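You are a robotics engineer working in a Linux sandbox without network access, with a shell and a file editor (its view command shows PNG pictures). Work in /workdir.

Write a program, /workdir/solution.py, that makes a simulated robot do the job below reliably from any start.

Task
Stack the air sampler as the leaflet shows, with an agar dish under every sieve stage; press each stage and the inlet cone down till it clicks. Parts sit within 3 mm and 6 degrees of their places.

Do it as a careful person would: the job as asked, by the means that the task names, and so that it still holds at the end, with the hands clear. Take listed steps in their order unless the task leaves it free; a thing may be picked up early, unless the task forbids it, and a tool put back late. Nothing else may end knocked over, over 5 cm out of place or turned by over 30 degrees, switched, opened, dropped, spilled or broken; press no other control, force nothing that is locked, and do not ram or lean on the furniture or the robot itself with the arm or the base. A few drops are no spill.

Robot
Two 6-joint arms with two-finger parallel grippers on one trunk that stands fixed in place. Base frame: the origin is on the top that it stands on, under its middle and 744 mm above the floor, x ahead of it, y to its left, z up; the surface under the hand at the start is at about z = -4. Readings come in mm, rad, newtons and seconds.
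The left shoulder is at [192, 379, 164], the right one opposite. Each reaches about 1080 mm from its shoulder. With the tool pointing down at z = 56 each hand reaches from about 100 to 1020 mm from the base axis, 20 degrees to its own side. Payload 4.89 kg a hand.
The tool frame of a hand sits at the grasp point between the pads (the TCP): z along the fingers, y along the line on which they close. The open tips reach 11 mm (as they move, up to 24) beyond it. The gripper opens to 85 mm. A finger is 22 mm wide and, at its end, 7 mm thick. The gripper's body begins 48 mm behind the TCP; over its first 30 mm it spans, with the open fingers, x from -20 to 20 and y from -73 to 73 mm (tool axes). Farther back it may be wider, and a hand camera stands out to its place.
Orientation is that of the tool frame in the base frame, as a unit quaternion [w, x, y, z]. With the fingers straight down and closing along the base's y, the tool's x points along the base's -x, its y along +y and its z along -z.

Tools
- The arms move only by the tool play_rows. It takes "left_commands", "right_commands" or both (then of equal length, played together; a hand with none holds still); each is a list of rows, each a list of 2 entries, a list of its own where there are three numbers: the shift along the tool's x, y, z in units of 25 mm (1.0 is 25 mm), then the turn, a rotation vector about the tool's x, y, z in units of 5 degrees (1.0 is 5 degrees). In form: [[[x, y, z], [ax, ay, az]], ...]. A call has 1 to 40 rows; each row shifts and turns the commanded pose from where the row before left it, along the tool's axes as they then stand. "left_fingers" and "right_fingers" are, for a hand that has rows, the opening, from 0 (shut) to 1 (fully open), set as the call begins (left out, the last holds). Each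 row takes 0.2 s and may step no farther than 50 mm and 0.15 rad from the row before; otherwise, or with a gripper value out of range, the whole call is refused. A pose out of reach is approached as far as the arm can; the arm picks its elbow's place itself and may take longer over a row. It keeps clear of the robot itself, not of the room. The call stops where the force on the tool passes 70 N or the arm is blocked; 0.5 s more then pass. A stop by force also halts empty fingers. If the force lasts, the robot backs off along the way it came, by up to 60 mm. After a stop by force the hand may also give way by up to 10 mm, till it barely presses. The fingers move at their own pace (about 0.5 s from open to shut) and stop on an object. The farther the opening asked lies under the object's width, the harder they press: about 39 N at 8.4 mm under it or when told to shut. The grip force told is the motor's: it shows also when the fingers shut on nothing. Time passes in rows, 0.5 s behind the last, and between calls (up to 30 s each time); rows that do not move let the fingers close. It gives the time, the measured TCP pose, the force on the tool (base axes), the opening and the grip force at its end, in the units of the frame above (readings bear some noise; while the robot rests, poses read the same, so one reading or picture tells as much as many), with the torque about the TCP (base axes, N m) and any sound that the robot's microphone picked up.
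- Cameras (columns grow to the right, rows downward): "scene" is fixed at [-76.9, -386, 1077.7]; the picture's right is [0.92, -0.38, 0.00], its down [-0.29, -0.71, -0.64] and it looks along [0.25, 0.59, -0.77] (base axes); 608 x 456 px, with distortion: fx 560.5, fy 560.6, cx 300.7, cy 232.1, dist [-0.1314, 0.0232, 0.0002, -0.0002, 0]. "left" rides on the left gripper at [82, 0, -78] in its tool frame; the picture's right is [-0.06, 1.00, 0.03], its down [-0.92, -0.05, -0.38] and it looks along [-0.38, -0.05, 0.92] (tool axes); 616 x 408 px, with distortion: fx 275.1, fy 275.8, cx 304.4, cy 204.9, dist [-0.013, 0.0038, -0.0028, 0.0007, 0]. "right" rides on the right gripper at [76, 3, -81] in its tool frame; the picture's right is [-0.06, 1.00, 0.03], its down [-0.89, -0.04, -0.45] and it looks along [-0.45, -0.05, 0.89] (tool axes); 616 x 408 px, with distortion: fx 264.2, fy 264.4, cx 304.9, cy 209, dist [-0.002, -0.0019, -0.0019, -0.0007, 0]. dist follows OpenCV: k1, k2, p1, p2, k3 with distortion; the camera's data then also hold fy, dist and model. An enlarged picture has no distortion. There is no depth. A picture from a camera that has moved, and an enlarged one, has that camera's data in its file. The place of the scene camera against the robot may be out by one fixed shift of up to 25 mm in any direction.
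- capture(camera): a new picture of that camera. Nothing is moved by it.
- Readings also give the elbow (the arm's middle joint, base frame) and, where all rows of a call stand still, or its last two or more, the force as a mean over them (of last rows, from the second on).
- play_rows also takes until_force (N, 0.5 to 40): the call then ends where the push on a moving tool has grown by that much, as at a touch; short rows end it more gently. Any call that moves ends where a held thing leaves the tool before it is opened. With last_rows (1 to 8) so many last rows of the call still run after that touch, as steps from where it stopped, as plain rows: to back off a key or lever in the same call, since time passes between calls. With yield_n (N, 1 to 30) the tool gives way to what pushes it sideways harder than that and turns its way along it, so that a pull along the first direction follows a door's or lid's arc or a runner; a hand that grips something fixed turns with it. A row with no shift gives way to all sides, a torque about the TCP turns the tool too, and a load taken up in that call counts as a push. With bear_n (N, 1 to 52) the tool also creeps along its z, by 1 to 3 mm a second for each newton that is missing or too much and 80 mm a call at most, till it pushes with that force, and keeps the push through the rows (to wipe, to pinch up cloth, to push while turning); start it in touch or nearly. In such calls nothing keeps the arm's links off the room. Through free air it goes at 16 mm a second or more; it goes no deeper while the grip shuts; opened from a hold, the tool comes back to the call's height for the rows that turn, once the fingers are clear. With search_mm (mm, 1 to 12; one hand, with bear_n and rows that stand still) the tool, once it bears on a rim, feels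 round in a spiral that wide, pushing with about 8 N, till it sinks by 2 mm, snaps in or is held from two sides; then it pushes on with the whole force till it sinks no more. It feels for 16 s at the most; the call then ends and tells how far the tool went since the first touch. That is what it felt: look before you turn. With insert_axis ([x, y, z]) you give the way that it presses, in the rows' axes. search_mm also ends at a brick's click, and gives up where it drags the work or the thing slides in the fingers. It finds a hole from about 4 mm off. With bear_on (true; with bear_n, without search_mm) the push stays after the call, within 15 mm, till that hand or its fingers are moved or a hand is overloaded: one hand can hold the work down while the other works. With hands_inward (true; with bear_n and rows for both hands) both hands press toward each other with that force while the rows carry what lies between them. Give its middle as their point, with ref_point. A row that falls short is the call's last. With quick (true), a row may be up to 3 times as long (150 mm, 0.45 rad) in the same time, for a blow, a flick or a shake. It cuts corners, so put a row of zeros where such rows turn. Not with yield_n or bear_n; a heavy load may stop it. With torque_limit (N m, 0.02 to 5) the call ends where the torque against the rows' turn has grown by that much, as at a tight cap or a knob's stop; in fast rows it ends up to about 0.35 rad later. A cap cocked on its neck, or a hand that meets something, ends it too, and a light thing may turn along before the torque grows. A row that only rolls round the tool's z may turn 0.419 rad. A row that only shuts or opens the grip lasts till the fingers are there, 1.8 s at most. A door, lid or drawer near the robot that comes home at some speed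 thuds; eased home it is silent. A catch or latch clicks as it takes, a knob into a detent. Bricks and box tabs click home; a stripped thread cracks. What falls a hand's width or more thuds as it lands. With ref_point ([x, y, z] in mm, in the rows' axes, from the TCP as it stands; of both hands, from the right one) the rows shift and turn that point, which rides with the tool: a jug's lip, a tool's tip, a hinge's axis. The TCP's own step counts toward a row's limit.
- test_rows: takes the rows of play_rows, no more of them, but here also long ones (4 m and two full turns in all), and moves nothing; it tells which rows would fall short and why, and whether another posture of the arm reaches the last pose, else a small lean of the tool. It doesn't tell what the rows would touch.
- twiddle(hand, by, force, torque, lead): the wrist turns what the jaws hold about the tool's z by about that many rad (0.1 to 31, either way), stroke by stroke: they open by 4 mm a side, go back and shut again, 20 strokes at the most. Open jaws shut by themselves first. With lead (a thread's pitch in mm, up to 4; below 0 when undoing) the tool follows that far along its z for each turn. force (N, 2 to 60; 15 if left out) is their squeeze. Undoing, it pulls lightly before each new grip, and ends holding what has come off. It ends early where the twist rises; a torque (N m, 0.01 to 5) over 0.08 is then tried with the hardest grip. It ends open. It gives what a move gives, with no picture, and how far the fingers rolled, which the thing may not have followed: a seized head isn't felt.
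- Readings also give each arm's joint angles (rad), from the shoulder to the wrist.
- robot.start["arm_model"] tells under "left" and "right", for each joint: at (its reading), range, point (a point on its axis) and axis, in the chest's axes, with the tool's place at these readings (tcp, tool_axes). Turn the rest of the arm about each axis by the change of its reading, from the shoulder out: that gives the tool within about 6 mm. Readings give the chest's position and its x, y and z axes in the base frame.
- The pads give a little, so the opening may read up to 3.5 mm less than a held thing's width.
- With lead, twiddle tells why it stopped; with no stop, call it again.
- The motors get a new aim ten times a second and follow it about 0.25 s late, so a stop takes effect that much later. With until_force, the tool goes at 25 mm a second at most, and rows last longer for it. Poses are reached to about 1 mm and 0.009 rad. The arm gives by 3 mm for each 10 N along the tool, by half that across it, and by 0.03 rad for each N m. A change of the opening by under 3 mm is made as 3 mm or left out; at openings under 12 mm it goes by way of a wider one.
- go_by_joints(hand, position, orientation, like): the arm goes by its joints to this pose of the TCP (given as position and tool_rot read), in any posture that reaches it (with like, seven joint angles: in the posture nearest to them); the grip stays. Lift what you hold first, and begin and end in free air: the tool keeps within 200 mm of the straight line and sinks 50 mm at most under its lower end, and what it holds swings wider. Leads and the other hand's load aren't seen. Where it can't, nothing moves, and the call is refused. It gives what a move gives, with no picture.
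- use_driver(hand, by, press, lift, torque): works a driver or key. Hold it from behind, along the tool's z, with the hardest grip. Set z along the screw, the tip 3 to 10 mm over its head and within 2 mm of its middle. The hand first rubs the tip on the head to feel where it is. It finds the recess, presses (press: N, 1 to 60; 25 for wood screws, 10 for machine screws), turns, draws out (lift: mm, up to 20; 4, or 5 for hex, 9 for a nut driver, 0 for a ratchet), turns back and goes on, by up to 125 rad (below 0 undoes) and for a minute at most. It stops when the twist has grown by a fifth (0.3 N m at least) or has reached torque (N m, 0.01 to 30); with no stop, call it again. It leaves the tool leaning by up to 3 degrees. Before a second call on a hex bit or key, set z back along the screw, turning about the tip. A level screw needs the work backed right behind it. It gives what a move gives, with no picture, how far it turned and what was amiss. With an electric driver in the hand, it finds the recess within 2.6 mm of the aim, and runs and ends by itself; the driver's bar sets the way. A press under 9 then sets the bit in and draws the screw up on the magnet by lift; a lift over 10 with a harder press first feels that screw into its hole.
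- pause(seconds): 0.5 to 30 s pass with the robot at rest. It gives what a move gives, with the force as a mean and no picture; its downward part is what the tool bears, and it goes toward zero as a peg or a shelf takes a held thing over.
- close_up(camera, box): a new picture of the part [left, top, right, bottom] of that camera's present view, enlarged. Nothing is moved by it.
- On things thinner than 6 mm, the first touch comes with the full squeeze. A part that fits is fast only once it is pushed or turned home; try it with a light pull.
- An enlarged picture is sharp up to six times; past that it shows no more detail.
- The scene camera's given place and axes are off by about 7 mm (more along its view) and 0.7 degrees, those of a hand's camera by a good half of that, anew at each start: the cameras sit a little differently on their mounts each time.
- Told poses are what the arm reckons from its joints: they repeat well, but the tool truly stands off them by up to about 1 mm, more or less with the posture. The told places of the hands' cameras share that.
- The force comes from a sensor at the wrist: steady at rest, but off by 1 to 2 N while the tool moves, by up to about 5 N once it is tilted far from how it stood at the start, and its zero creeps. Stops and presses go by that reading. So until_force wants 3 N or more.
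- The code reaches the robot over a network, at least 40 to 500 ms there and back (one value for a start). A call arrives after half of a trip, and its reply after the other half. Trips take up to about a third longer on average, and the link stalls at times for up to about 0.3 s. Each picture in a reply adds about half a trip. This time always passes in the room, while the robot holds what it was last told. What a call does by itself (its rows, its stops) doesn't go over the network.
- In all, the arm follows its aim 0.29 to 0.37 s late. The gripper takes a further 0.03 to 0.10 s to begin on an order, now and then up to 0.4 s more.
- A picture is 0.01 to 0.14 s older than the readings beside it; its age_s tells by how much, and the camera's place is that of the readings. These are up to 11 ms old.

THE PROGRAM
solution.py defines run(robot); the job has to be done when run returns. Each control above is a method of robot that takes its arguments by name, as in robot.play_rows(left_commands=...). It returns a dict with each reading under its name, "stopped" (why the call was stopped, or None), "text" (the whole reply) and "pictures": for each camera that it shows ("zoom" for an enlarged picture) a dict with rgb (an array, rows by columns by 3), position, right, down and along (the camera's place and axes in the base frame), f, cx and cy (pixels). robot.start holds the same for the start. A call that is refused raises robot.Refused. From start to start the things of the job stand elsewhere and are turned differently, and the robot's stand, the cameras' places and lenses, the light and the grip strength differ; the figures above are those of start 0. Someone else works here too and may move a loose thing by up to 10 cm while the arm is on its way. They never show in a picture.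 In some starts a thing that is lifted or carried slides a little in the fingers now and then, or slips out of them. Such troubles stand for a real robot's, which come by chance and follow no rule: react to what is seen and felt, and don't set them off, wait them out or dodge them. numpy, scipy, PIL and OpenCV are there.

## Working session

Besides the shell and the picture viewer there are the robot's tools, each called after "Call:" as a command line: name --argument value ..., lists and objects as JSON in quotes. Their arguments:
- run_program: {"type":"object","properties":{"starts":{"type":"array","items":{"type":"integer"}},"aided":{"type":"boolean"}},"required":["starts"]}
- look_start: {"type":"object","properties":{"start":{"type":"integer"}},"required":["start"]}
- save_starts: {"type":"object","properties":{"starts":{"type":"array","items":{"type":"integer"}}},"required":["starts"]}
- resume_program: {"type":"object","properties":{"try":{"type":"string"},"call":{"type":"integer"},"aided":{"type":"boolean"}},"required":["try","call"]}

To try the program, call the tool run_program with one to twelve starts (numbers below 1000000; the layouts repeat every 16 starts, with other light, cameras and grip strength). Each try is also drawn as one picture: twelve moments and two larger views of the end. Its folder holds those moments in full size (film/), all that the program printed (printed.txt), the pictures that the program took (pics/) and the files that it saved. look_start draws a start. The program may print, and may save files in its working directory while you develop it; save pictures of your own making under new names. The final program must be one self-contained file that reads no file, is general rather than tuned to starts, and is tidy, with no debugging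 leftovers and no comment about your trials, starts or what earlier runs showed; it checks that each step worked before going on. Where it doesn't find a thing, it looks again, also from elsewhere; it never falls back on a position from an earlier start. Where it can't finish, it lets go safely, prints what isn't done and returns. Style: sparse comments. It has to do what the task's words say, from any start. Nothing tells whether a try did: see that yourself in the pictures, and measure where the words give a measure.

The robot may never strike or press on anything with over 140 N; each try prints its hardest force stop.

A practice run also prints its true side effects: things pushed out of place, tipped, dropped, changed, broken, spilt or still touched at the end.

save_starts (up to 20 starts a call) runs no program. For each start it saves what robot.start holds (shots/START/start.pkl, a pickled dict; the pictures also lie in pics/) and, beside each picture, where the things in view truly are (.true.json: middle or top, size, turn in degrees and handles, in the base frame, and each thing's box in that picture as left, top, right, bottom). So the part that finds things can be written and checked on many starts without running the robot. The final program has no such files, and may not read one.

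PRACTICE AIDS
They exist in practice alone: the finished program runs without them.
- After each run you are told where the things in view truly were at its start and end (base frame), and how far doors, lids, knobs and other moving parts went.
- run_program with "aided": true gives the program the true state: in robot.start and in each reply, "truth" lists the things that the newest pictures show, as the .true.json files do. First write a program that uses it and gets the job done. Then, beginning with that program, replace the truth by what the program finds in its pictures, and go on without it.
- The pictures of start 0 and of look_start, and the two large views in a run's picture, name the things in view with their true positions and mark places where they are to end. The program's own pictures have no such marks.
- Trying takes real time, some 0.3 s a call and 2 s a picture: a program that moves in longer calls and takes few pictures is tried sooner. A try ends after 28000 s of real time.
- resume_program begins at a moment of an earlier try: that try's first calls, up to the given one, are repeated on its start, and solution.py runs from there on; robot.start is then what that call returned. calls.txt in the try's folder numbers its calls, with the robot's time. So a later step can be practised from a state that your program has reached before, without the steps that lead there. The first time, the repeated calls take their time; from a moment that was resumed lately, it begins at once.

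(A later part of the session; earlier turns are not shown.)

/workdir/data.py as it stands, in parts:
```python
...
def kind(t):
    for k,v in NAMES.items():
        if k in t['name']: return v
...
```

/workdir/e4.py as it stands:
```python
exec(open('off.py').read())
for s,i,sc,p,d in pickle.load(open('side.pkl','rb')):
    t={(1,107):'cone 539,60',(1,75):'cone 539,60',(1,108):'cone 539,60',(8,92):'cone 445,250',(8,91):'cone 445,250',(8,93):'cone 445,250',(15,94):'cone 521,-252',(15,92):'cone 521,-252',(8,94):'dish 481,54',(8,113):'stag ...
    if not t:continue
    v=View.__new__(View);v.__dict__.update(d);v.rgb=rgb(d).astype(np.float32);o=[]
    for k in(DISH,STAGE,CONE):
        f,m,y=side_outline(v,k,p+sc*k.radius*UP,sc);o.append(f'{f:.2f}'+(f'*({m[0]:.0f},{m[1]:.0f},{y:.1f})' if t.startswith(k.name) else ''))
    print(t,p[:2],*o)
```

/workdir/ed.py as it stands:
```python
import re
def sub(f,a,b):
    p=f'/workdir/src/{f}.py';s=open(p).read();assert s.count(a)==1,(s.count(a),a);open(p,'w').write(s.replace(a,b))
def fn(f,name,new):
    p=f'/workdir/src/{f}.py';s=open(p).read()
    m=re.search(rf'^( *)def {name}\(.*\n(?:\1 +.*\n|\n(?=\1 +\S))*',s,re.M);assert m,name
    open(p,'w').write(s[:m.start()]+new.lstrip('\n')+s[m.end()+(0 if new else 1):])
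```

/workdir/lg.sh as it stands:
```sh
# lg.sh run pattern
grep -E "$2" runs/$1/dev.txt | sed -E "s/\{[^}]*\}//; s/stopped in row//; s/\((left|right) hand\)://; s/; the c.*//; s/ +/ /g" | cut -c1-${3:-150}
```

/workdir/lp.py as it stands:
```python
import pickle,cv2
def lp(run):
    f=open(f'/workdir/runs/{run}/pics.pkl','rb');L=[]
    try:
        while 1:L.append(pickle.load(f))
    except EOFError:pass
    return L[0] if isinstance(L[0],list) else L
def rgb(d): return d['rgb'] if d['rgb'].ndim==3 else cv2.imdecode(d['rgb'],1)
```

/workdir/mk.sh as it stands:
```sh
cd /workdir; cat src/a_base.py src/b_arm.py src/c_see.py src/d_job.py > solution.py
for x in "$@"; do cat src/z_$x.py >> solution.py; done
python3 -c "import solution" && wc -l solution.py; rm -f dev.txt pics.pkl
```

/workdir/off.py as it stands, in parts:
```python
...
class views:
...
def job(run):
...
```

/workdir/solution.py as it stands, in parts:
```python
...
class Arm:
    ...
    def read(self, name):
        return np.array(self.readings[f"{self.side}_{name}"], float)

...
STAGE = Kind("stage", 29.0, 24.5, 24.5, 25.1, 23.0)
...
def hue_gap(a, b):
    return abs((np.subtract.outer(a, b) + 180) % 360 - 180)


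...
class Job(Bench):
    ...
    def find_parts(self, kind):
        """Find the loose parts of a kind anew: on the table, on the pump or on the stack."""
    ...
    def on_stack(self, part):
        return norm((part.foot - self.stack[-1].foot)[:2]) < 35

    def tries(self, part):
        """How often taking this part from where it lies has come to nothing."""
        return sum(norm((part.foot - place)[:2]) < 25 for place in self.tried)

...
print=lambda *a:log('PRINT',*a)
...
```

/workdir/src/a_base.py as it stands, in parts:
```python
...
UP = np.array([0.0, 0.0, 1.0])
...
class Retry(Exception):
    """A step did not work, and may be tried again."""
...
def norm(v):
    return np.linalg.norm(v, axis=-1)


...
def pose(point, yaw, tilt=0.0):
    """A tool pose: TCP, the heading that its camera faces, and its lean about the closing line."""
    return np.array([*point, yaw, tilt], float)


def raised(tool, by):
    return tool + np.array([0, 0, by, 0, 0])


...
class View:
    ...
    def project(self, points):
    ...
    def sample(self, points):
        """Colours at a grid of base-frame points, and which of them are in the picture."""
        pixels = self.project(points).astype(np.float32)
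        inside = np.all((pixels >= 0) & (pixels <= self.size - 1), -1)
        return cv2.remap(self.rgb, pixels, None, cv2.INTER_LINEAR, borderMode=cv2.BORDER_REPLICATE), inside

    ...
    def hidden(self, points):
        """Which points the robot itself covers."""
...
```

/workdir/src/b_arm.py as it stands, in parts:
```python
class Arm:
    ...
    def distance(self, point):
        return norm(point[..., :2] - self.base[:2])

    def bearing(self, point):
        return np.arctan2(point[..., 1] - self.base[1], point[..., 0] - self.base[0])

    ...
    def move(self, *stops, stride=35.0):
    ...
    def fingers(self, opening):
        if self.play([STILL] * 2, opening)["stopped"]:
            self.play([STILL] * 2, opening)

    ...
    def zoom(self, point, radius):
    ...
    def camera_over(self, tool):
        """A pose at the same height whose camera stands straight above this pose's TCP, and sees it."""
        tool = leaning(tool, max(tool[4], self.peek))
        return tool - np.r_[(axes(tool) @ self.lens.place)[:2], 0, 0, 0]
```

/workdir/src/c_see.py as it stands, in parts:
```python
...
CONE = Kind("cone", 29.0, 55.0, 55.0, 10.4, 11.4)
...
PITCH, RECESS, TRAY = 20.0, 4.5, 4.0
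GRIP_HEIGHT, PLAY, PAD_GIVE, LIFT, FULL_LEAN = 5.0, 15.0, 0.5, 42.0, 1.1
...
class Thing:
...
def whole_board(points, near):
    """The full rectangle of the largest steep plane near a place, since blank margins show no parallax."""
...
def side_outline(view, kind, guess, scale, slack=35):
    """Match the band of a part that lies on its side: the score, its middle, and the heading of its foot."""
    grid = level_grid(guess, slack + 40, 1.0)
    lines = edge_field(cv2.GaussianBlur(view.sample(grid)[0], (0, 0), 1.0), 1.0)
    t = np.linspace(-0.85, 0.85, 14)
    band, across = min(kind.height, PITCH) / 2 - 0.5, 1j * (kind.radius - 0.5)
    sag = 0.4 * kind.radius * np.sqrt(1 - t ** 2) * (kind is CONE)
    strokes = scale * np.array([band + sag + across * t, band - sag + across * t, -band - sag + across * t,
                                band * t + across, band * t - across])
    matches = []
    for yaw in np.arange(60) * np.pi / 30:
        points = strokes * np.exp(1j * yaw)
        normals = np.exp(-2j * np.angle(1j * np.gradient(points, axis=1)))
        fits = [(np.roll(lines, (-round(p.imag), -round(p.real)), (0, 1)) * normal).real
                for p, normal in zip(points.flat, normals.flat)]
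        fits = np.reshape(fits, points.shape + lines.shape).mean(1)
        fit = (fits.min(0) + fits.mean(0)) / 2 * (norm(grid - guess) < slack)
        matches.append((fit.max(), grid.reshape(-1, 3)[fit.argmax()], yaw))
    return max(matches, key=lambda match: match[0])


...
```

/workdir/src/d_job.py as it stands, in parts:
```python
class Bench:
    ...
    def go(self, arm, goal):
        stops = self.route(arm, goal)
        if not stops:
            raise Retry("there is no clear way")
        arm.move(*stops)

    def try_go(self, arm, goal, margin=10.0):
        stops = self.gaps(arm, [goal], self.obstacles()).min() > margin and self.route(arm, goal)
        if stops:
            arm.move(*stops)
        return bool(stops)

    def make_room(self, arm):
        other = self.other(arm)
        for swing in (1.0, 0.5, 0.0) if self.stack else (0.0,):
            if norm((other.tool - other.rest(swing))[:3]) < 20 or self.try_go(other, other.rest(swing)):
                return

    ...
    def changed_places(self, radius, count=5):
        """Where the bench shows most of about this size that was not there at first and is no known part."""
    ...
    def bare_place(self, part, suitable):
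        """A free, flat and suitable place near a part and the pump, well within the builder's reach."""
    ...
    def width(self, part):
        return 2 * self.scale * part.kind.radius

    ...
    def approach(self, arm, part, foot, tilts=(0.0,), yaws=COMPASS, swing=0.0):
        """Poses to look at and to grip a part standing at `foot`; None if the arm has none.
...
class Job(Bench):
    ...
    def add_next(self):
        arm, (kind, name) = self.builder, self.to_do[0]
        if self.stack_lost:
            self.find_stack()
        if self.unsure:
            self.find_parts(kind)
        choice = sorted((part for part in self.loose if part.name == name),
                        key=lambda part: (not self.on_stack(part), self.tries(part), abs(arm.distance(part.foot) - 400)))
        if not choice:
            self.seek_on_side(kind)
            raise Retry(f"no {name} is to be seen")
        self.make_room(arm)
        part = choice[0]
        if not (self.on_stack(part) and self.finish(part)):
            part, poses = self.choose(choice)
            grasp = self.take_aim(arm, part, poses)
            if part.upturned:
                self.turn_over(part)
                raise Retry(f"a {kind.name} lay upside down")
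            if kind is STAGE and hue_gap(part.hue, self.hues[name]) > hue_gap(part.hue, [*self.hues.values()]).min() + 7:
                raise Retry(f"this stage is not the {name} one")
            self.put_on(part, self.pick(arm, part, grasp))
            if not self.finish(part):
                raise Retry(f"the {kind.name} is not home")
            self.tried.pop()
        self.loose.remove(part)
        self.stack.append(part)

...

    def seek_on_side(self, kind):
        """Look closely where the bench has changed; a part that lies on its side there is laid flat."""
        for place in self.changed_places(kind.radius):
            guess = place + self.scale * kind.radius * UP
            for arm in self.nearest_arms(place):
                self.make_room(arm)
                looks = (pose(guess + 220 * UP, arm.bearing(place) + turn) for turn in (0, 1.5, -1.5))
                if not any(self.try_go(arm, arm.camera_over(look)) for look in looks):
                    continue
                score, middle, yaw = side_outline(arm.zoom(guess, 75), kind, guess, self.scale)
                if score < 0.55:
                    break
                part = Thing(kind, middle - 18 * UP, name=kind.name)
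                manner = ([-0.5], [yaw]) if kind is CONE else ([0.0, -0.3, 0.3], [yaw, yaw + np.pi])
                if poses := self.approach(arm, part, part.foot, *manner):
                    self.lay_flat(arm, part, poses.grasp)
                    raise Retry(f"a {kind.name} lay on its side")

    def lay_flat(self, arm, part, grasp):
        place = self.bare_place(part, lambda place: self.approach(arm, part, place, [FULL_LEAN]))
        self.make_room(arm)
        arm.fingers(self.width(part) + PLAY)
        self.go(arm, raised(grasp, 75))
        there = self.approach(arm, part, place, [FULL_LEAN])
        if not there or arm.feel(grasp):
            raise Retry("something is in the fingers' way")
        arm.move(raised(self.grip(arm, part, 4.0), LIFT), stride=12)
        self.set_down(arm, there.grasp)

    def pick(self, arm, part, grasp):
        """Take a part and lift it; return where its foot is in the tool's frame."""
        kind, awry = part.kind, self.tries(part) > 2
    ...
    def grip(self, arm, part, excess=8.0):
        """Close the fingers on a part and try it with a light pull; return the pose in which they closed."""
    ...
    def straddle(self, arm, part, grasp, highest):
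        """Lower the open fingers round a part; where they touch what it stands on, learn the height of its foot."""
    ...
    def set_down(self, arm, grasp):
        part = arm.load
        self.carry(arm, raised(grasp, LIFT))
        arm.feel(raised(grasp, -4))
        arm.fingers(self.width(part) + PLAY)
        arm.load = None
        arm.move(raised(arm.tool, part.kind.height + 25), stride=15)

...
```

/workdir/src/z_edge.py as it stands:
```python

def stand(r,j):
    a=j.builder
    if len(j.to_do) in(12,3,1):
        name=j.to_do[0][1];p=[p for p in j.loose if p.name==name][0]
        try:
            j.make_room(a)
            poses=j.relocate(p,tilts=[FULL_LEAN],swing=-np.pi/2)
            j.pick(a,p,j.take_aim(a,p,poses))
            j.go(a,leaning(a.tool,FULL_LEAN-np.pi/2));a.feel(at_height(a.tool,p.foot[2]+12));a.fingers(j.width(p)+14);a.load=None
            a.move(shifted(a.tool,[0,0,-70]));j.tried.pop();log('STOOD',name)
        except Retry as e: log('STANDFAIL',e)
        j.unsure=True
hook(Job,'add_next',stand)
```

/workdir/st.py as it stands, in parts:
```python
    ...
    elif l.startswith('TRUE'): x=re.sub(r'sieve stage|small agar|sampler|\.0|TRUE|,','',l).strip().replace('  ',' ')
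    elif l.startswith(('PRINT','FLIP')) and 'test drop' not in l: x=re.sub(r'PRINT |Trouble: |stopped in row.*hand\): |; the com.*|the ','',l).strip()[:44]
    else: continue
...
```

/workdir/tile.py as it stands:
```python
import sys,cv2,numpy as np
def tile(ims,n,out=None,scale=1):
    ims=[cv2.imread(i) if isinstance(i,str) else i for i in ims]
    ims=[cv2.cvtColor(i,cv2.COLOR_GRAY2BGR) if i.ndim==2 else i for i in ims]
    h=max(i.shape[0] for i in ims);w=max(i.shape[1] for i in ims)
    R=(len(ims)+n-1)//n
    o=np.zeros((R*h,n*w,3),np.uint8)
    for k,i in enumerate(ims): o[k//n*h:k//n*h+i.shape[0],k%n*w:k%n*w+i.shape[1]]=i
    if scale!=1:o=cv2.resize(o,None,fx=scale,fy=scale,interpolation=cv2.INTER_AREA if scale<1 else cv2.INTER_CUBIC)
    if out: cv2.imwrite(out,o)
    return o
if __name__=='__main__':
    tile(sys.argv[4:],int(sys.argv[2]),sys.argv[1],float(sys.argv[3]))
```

```bash
cd /workdir && cat > p33.py <<'E'
from ed import *
sub('c_see','min(kind.height, PITCH) / 2 - 0.5, 1j * (kind.radius - 0.5)','0.49 * min(kind.height, PITCH), 1.02j * kind.radius')
fn('d_job','seek_on_side','''
    def seek_on_side(self, kind):
        """Look closely where the bench has changed; a part that lies on its side there is laid flat."""
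        sightings = []
        for arm, (rank, place) in product(self.arms, enumerate(self.changed_places(kind.radius))):
            guess = place + self.scale * kind.radius * UP
            looks = [arm.camera_over(pose(guess + 220 * UP, arm.bearing(place) + turn)) for turn in (0, 1.5, -1.5)]
            self.make_room(arm)
            if arm.distance(place) < 850 and any(self.try_go(arm, look) for look in looks):
                score, middle, yaw = side_outline(arm.zoom(guess, 75), kind, guess, self.scale)
                score += 0.12 * (rank == 0)
                if score > 0.55 and all(norm((middle - part.foot)[:2]) > 25 for part in self.loose):
                    sightings.append((score + 0.1 * arm.calibrated, arm, Thing(kind, middle - 18 * UP), yaw))
        for _, arm, part, yaw in sorted(sightings, key=lambda sighting: -sighting[0]):
            manner = ([-0.5], [yaw]) if kind is CONE else ([0.0, -0.3, 0.3], [yaw, yaw + np.pi])
            self.make_room(arm)
            if poses := self.approach(arm, part, part.foot, *manner):
                self.lay_flat(arm, part, poses.grasp)
                raise Retry(f"a {kind.name} lay on its side")
''')
fn('d_job','lay_flat','''
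    def lay_flat(self, arm, part, grasp):
        place = self.bare_place(part, lambda place: self.approach(arm, part, place, [FULL_LEAN]))
        self.make_room(arm)
        arm.fingers(self.width(part) + PLAY)
        self.go(arm, raised(grasp, 60))
        there = self.approach(arm, part, place, [FULL_LEAN])
        if not there:
            raise Retry("the free place is out of reach")
        self.straddle(arm, part, grasp, 16)
        arm.move(raised(self.grip(arm, part, 4.0), LIFT), stride=12)
        self.set_down(arm, there.grasp)
''')
E
python3 p33.py; sed -i "s/name=j.to_do\[0\]\[1\];p=\[p for p in j.loose if p.name==name\]\[0\]/name=j.to_do[0][1];p=next((p for p in j.loose if p.name==name),None)\n        if not p: return/" src/z_edge.py; sed -i "s/j.go(a,leaning(a.tool,FULL_LEAN-np.pi\/2))/h=np.array([0,0,16.]);j.go(a,shifted(leaning(shifted(a.tool,h),FULL_LEAN-np.pi\/2),-h))/" src/z_edge.py; python3 e4.py | grep cone | cut -c1-80; grep -n -m1 "STOOD dish" -A1 runs/027_start0/dev.txt | cut -c1-60; awk '$0 ~ / 8[0-9][0-9]\./' runs/027_start0/calls.txt | head -2 | cut -c1-100; sh mk.sh dev edge
```

```text
cone 539,60 [524.9  81.2] 0.45 0.63 0.53*(516,52,0.2)
cone 539,60 [560.9  63.2] 0.48 0.51 0.66*(551,48,5.3)
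cone 539,60 [526.9  41.2] 0.54 0.54 0.73*(549,46,5.4)
cone 445,250 [439.78 265.75] 0.47 0.52 0.76*(442,234,4.5)
cone 445,250 [425.78 227.75] 0.52 0.59 0.84*(442,237,4.5)
cone 445,250 [465.78 231.75] 0.50 0.52 0.75*(441,236,4.5)
upcone [449.78 273.75] 0.36 0.31 0.39
cone 521,-252 [ 503.48 -236.08] 0.46 0.55 0.46*(535,-240,3.8)
cone 521,-252 [ 509.48 -276.08] 0.52 0.63 0.72*(525,-265,5.3)
695:STOOD dish
696-  846 l move<back_off<let_go 4  [406.7  297.8  134.5   -
704 801.2 s play_rows
705 802.7 s play_rows
1344 solution.py
```

Call:
run_program --starts '[0,8,12]' --aided true

```text
start 0: the program ran to its end; ended at 1742 s after 1731 calls; force stops 1, the hardest at 70 N; side effects: none; picture: runs/028_start0/film.png
truly, at the start (base frame, mm): small agar dish middle [231.0, 171.0, 6.0], turned -31.0 degrees; small agar dish middle [234.0, 66.0, 6.0], turned -69.0 degrees; small agar dish middle [305.0, 161.0, 6.0], turned 96.0 degrees; small agar dish middle [285.0, 86.0, 6.0], turned -93.0 degrees; small agar dish middle [361.0, 152.0, 6.0], turned -155.0 degrees; small agar dish middle [352.0, 82.0, 6.0], turned -168.0 degrees; purple sieve stage middle [189.0, 688.0, 12.0], turned 115.0 degrees; blue sieve stage middle [391.0, 681.0, 12.0], turned -75.0 degrees; green sieve stage middle [294.0, 787.0, 12.0], turned 34.0 degrees; yellow sieve stage middle [299.0, 654.0, 12.0], turned 142.0 degrees; orange sieve stage middle [502.0, 780.0, 7.0], turned -148.0 degrees; red sieve stage middle [195.0, 756.0, 12.0], turned -115.0 degrees; inlet cone middle [439.0, 110.0, 26.0], turned -164.0 degrees; teal t-shirt middle [475.0, 1067.0, 45.0], its own corners (two of the hem, then the upper outer ends) [[320.0, 1013.0, 43.0], [315.0, 1105.0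, 44.0], [414.0, 1164.0, 45.0], [425.0, 963.0, 44.0]], the middle of its top edge [291.0, 1057.0, 37.0], 28% lying open; folded teal t-shirt middle [461.0, 1062.0, 25.0], turned 94.0 degrees; sieve tray middle [287.0, 731.0, 3.0], turned -85.0 degrees
truly, at the end (base frame, mm): purple sieve stage middle [325.0, 450.0, 63.0], turned 18.0 degrees; blue sieve stage middle [325.0, 450.0, 82.0], turned -98.0 degrees; green sieve stage middle [325.0, 450.0, 101.0], turned -6.0 degrees; yellow sieve stage middle [325.0, 450.0, 121.0], turned 82.0 degrees; orange sieve stage middle [325.0, 450.0, 140.0], turned -179.0 degrees; red sieve stage middle [325.0, 450.0, 159.0], turned -115.0 degrees; inlet cone middle [325.0, 450.0, 193.0], turned 15.0 degrees; air sampler pump middle [325.0, 450.0, 26.0], turned -112.0 degrees; sampler leaflet middle [588.0, 483.0, 123.0], turned -86.0 degrees

start 8: the program ran to its end; ended at 1228 s after 1258 calls; force stops 0; side effects: none; picture: runs/028_start8/film.png
truly, at the start (base frame, mm): small agar dish middle [191.0, 181.0, 6.0], turned 44.0 degrees; small agar dish middle [175.0, 67.0, 6.0], turned -155.0 degrees; small agar dish middle [259.0, 128.0, 6.0], turned 175.0 degrees; small agar dish middle [241.0, 37.0, 6.0], turned 31.0 degrees; small agar dish middle [339.0, 121.0, 6.0], turned -59.0 degrees; small agar dish middle [321.0, 22.0, 6.0], turned -112.0 degrees; purple sieve stage middle [253.0, 782.0, 12.0], turned 83.0 degrees; blue sieve stage middle [204.0, 693.0, 12.0], turned 120.0 degrees; green sieve stage middle [293.0, 671.0, 12.0], turned 180.0 degrees; yellow sieve stage middle [397.0, 629.0, 12.0], turned -59.0 degrees; orange sieve stage middle [546.0, 733.0, 8.0], turned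 156.0 degrees; red sieve stage middle [333.0, 744.0, 12.0], turned 118.0 degrees; inlet cone middle [397.0, 77.0, 27.0], turned 82.0 degrees; teal t-shirt middle [568.0, 990.0, 46.0], its own corners (two of the hem, then the upper outer ends) [[407.0, 959.0, 44.0], [415.0, 1051.0, 45.0], [522.0, 1095.0, 45.0], [504.0, 895.0, 45.0]], the middle of its top edge [386.0, 1006.0, 37.0], 28% lying open; folded teal t-shirt middle [554.0, 988.0, 26.0], turned 86.0 degrees; sieve tray middle [328.0, 705.0, 4.0], turned -102.0 degrees
truly, at the end (base frame, mm): purple sieve stage middle [330.0, 387.0, 64.0], turned 39.0 degrees; blue sieve stage middle [331.0, 387.0, 83.0], turned -15.0 degrees; green sieve stage middle [331.0, 386.0, 102.0], turned 134.0 degrees; yellow sieve stage middle [331.0, 386.0, 121.0], turned -74.0 degrees; orange sieve stage middle [331.0, 386.0, 140.0], turned 171.0 degrees; red sieve stage middle [331.0, 386.0, 159.0], turned 58.0 degrees; inlet cone middle [331.0, 386.0, 193.0], turned 62.0 degrees; air sampler pump middle [330.0, 387.0, 26.0], turned -120.0 degrees; fermenter controller middle [336.0, -511.0, 63.0], turned 86.0 degrees; sampler leaflet middle [603.0, 397.0, 123.0], turned -90.0 degrees; blue plug middle [416.0, -728.0, 4.0], turned 175.0 degrees; yellow plug middle [449.0, -731.0, 4.0], turned 175.0 degrees; red plug middle [479.0, -734.0, 4.0], turned 175.0 degrees

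start 12: the program ran to its end; ended at 956 s after 1084 calls; force stops 0; side effects: none; picture: runs/028_start12/film.png
truly, at the start (base frame, mm): small agar dish middle [427.0, -216.0, 2.0], turned 118.0 degrees; small agar dish middle [346.0, -157.0, 2.0], turned -105.0 degrees; small agar dish middle [361.0, -252.0, 2.0], turned -170.0 degrees; small agar dish middle [292.0, -212.0, 2.0], turned -131.0 degrees; small agar dish middle [298.0, -328.0, 2.0], turned -101.0 degrees; small agar dish middle [245.0, -272.0, 2.0], turned 17.0 degrees; purple sieve stage middle [857.0, -624.0, 8.0], turned 130.0 degrees; blue sieve stage middle [695.0, -651.0, 8.0], turned -133.0 degrees; green sieve stage middle [787.0, -713.0, 8.0], turned 95.0 degrees; yellow sieve stage middle [651.0, -731.0, 8.0], turned 43.0 degrees; orange sieve stage middle [727.0, -799.0, 8.0], turned 73.0 degrees; red sieve stage middle [778.0, -566.0, 8.0], turned -149.0 degrees; inlet cone middle [245.0, -348.0, 22.0], turned 113.0 degrees; sampler leaflet middle [286.0, -630.0, 115.0], turned 132.0 degrees; agar tray middle [312.0, -256.0, 0.0], turned 139.0 degrees
truly, at the end (base frame, mm): small agar dish middle [508.0, -503.0, 52.0], turned -150.0 degrees; purple sieve stage middle [508.0, -503.0, 58.0], turned 65.0 degrees; blue sieve stage middle [508.0, -503.0, 76.0], turned -134.0 degrees; green sieve stage middle [508.0, -503.0, 95.0], turned 95.0 degrees; yellow sieve stage middle [508.0, -503.0, 113.0], turned 59.0 degrees; orange sieve stage middle [508.0, -503.0, 132.0], turned 88.0 degrees; red sieve stage middle [508.0, -503.0, 150.0], turned 137.0 degrees; inlet cone middle [508.0, -503.0, 183.0], turned 72.0 degrees; air sampler pump middle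 [508.0, -503.0, 22.0], turned 128.0 degrees; sampler leaflet middle [286.0, -630.0, 115.0], turned 132.0 degrees
```

```bash
cd /workdir && for s in 0 8 12; do echo == $s; grep -E "^(STOOD|STANDFAIL|PRINT)" runs/028_start$s/dev.txt | sed -E 's/ +/ /g; s/PRINT Trouble://; s/stopped in row//' | cut -c1-60 | paste -sd'|'; done; grep -B4 -A2 -m1 -E "^  .*(70 N|force on the tool|blocked)" runs/028_start0/dev.txt | tr -s ' ' | cut -c1-170; echo; grep -n -E "^ROUND" runs/028_start12/dev.txt | cut -c1-28 | paste -sd' '
```

```text
== 0
  3 (left hand): the held thing left the tool; the commanded|STOOD purple| a stage lay on its side.|  3 (left hand): the held thing left the tool; the commanded| the stage is not gripped squarely.|  8 (left hand): the held thing left the tool; the commanded| the stage is not gripped squarely.| the stage is not gripped squarely.|  1 (left hand): the held thing left the tool; the commanded|STOOD dish| a dish lay on its side.| a dish lay upside down.|  3 (left hand): the held thing left the tool; the commanded|STANDFAIL too few views to calibrate the camera|PRINT The sampler is stacked.
== 8
STANDFAIL the stage is not where it was|STOOD dish| a dish lay on its side.|STOOD cone| a cone lay on its side.|PRINT The sampler is stacked.
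== 12
STANDFAIL  1 (right hand): the held thing left the tool; the|STOOD dish| a dish lay on its side.|STANDFAIL  3 (right hand): the held thing left the tool; the|PRINT The sampler is stacked.
 1123 l move<take_aim<relocate 2 [360.1 154.2 40.4 0.52 -0. ] F [-1.4 0.2 1.2] w 53.0 0.1 
 1126 l feel<straddle 14 {'until_force': 4} [360. 154.3 20.3 0.52 0. ] F [-1.2 0.4 1.6] w 53.0 0.0 stopped in row 12 (left hand): touch; the commanded pose now lies on th
 1127 l move<straddle 1 [360.1 154.3 27.9 0.53 0. ] F [-1.1 0.1 0.5] w 53.0 0.0 
FLOOR dish -0.1 -0.1
 1128 l fingers<grip<pick 2 [360.1 154.2 28.3 0.53 0. ] F [-1.2 0.1 2.1] w 36.3 10.9 stopped in row 1 (left hand): the force on the tool passed its limit at 70 N (the rea
 1129 l fingers<grip<pick 2 [360.1 154.2 28.4 0.53 0. ] F [-0.8 0.1 0.8] w 36.3 18.8 
 1131 l feel<grip<pick 5 {'until_force': 4} [359.6 154.2 35.7 0.53 0. ] F [-1.1 0.4 0.5] w 36.3 18.2 

90:ROUND [ 511.35 -496.84    149:ROUND [ 511.19 -496.79   198:ROUND [ 511.07 -496.87   218:ROUND [ 510.84 -496.66   268:ROUND [ 507.82 -503.19   288:ROUND [ 507.6  -503.24   337:ROUND [ 507.81 -502.99   357:ROUND [ 507.74 -503.     409:ROUND [ 507.66 -503.06   429:ROUND [ 507.91 -503.27   765:ROUND [ 507.67 -503.19   786:ROUND [ 507.95 -503.04  
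```

```bash
cd /workdir && sed -n '226,268p' runs/028_start12/dev.txt | grep -vE "^(TRACE|APPR|HOLD|FLOOR)|NOREACH" | sed -E "s/\{'until[^}]*\}//; s/stopped in row//; s/\((left|right) hand\)://; s/; the c.*//; s/ +/ /g" | cut -c1-115 | tail -22; grep -m1 "passed its limit" runs/028_start0/dev.txt | cut -c100-400; grep -l "passed its limit" runs/*/dev.txt | paste -sd' '
```

```text
 291 r move<press<finish 3 [ 511.3 -496.8 140.6 -0.52 0. ] F [ 0.4 -0.8 -1.5] w 35.6 0.0 
 293 r fingers<take_aim 2 [ 511.2 -496.8 140.4 -0.52 0. ] F [ 0.4 -0.8 -1.4] w 51.6 0.2 
 296 r move<go<take_aim 9 [ 432.4 -253.8 62.6 -0.01 0.18] F [ 0.7 -0.5 -0.3] w 51.6 0.1 
MEAS dish [ 360.87 -251.96 -3.19] 
 298 r move<go<take_aim 3 [ 361.5 -253. 62.6 0. -0. ] F [ 0.8 -0.8 -0.9] w 51.6 0.1 
 299 r move<take_aim 2 [ 360.5 -251.8 37.5 0. 0.01] F [ 0.3 -0.2 -0.4] w 51.6 0.1 
 302 r feel<straddle 14 [ 360.6 -251.8 16.9 -0.01 -0. ] F [ 0.8 -0.6 0. ] w 51.6 0.1 13 touch
 303 r move<straddle 1 [ 361. -251.7 24.2 0. 0.01] F [ 0.4 -0.8 -1.3] w 51.6 0.1 
 305 r fingers<grip<pick 2 [ 360.8 -251.7 24.5 0. 0. ] F [ 0.1 -0.7 -0.9] w 35.6 18.2 
 307 r feel<grip<pick 5 [ 361.2 -252.2 32.7 0. 0. ] F [ 0.3 -0.7 -1.5] w 35.6 17.6 
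 308 r move<pick 3 [ 360.4 -251.7 66.5 0. 0. ] F [ 0.3 -0.5 -1.4] w 35.6 17.8 
 310 r move<carry<find_seat 5 [ 482.4 -348.7 65.6 -0.25 0.09] F [ 0.4 0. -0.7] w 35.6 18.1 
 313 r move<go<carry 11 [ 569.3 -526.7 153.4 -0.53 0.19] F [ 0.7 0. -0.3] w 35.2 16.2 
MEAS blue [ 507.78 -503.26 64.49] 
 315 r move<put_on 4 [ 507.6 -503.3 153. -0.53 0. ] F [ 0.4 -0.6 -0.9] w 35.2 16.8 
 317 r move<settle<lower 2 [ 508. -503.3 123.4 -0.53 -0.01] F [ 0.2 -0.7 -0.8] w 35.2 16.9 
 319 r feel<lower<put_on 9 [ 507.7 -503. 111.6 -0.53 0. ] F [ 0. -0.4 0.4] w 35.2 16.5 9 touch
 320 r fingers<put_on 2 [ 507.7 -503. 111.6 -0.53 0. ] F [ 0.3 -0.5 -0.2] w 51.6 0.0 
 322 r move<put_on 3 [ 507.2 -502.9 135.9 -0.53 0. ] F [ 0.3 -0.5 -0.9] w 51.6 0.1 
 323 r move<go<finish 2 [ 566.4 -534.9 152.7 -0.52 0.19] F [ 0.2 0. -0.6] w 51.6 0.1 
MEAS dish [ 507.61 -503.17 83.01] 
ROUND [ 507.82 -503.19 87.17] [-0.21 0.02]
topped in row 1 (left hand): the force on the tool passed its limit at 70 N (the readings are from after the stop); the commanded pose is now the measured one 
runs/016_start15/dev.txt runs/028_start0/dev.txt
```

```bash
cd /workdir && python3 -c "
from ed import *
sub('d_job','''        if self.unsure:
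            self.find_parts(kind)''','''        if self.unsure or all(part.name != name for part in self.loose):
            self.find_parts(kind)''')
sub('d_job','''        choice = sorted((part for part in self.loose if part.name == name),
                        key=lambda part: (not self.on_stack(part), self.tries(part), abs(arm.distance(part.foot) - 400)))
''','''        choice = [part for part in self.loose if part.name == name]
        choice.sort(key=lambda part: (not self.on_stack(part), self.tries(part), abs(arm.distance(part.foot) - 400)))
''')
sub('d_job','''            if kind is STAGE and hue_gap(part.hue, self.hues[name]) > hue_gap(part.hue, [*self.hues.values()]).min() + 7:
''','''            closest = hue_gap(part.hue, list(self.hues.values())).min()
            if kind is STAGE and hue_gap(part.hue, self.hues[name]) > closest + 7:
''')
" && sh mk.sh && awk 'length>120{print FILENAME": "FNR": "length}' solution.py; python3 -m pyflakes solution.py 2>&1 | head -5; python3 - <<'E'
import re,ast
s=open('/workdir/solution.py').read();t=ast.parse(s)
names=[n.name for n in ast.walk(t) if isinstance(n,(ast.FunctionDef,ast.ClassDef))]+[a.name for n in ast.walk(t) if isinstance(n,ast.ImportFrom) for a in n.names]+[n.id for n in ast.walk(t) if isinstance(n,ast.Name)]+[n.attr for n in ast.walk(t) if isinstance(n,ast.Attribute) and isinstance(n.ctx,ast.Store)]
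print(sorted({n for n in names if len(re.findall(rf'\b{n}\b',s))<2}))
E
grep -n "#" solution.py
```

```text
1269 solution.py
python3.13: No module named pyflakes
['slice', 'staticmethod', 'super', 'tuple']
154:        # The lean that puts the view straight down midway between the picture's edge and a held part.
275:                # Fingers that come off a pressed rim are taken for a lost grip.
340:# Hues of the stages in the leaflet's order, from the finest sieve (6) up to the coarsest (1).
1190:                # The part may have slid in the fingers: its height on the rim tells by how much.
```

```bash
cd /workdir && cat > e7.py <<'E'
exec(open('off.py').read())
ims=[]
for run in sorted(glob.glob('runs/025_*')):
    run=run[5:];j=job(run);B=whole_board(j.cloud,j.stack[0].foot).reshape(45,28,3)
    if B[0,0,2]<B[0,-1,2]:B=B[:,::-1]
    G=cv2.resize(B.transpose(1,0,2).copy(),(480,300))
    V=views(run);best=None
    for i in range(len(V)):
        if V.L[i][0].startswith('calib'):break
        if V.L[i][0].startswith('widewide'):
            v=V[i];ok=(v.sample(B)[1]&~v.hidden(B)).mean();a=cv2.contourArea(v.project(B[[0,0,-1,-1],[0,-1,-1,0]]).astype(np.float32))
            sc=ok**6*min(a,6e4)
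            if not best or sc>best[0]:best=(sc,v)
    v=best[1];im=v.sample(G)[0]
    if np.cross(G[0,-1]-G[0,0],G[-1,0]-G[0,0])@(G[0,0]-v.place)<0:im=im[:,::-1]
    ims.append(np.uint8(np.clip(im/np.percentile(im,85,(0,1))*225,0,255))[:,:,::-1].copy())
tile(ims,3,'v/a.png',1)
E
python3 e7.py
```

```text
(no output)
```

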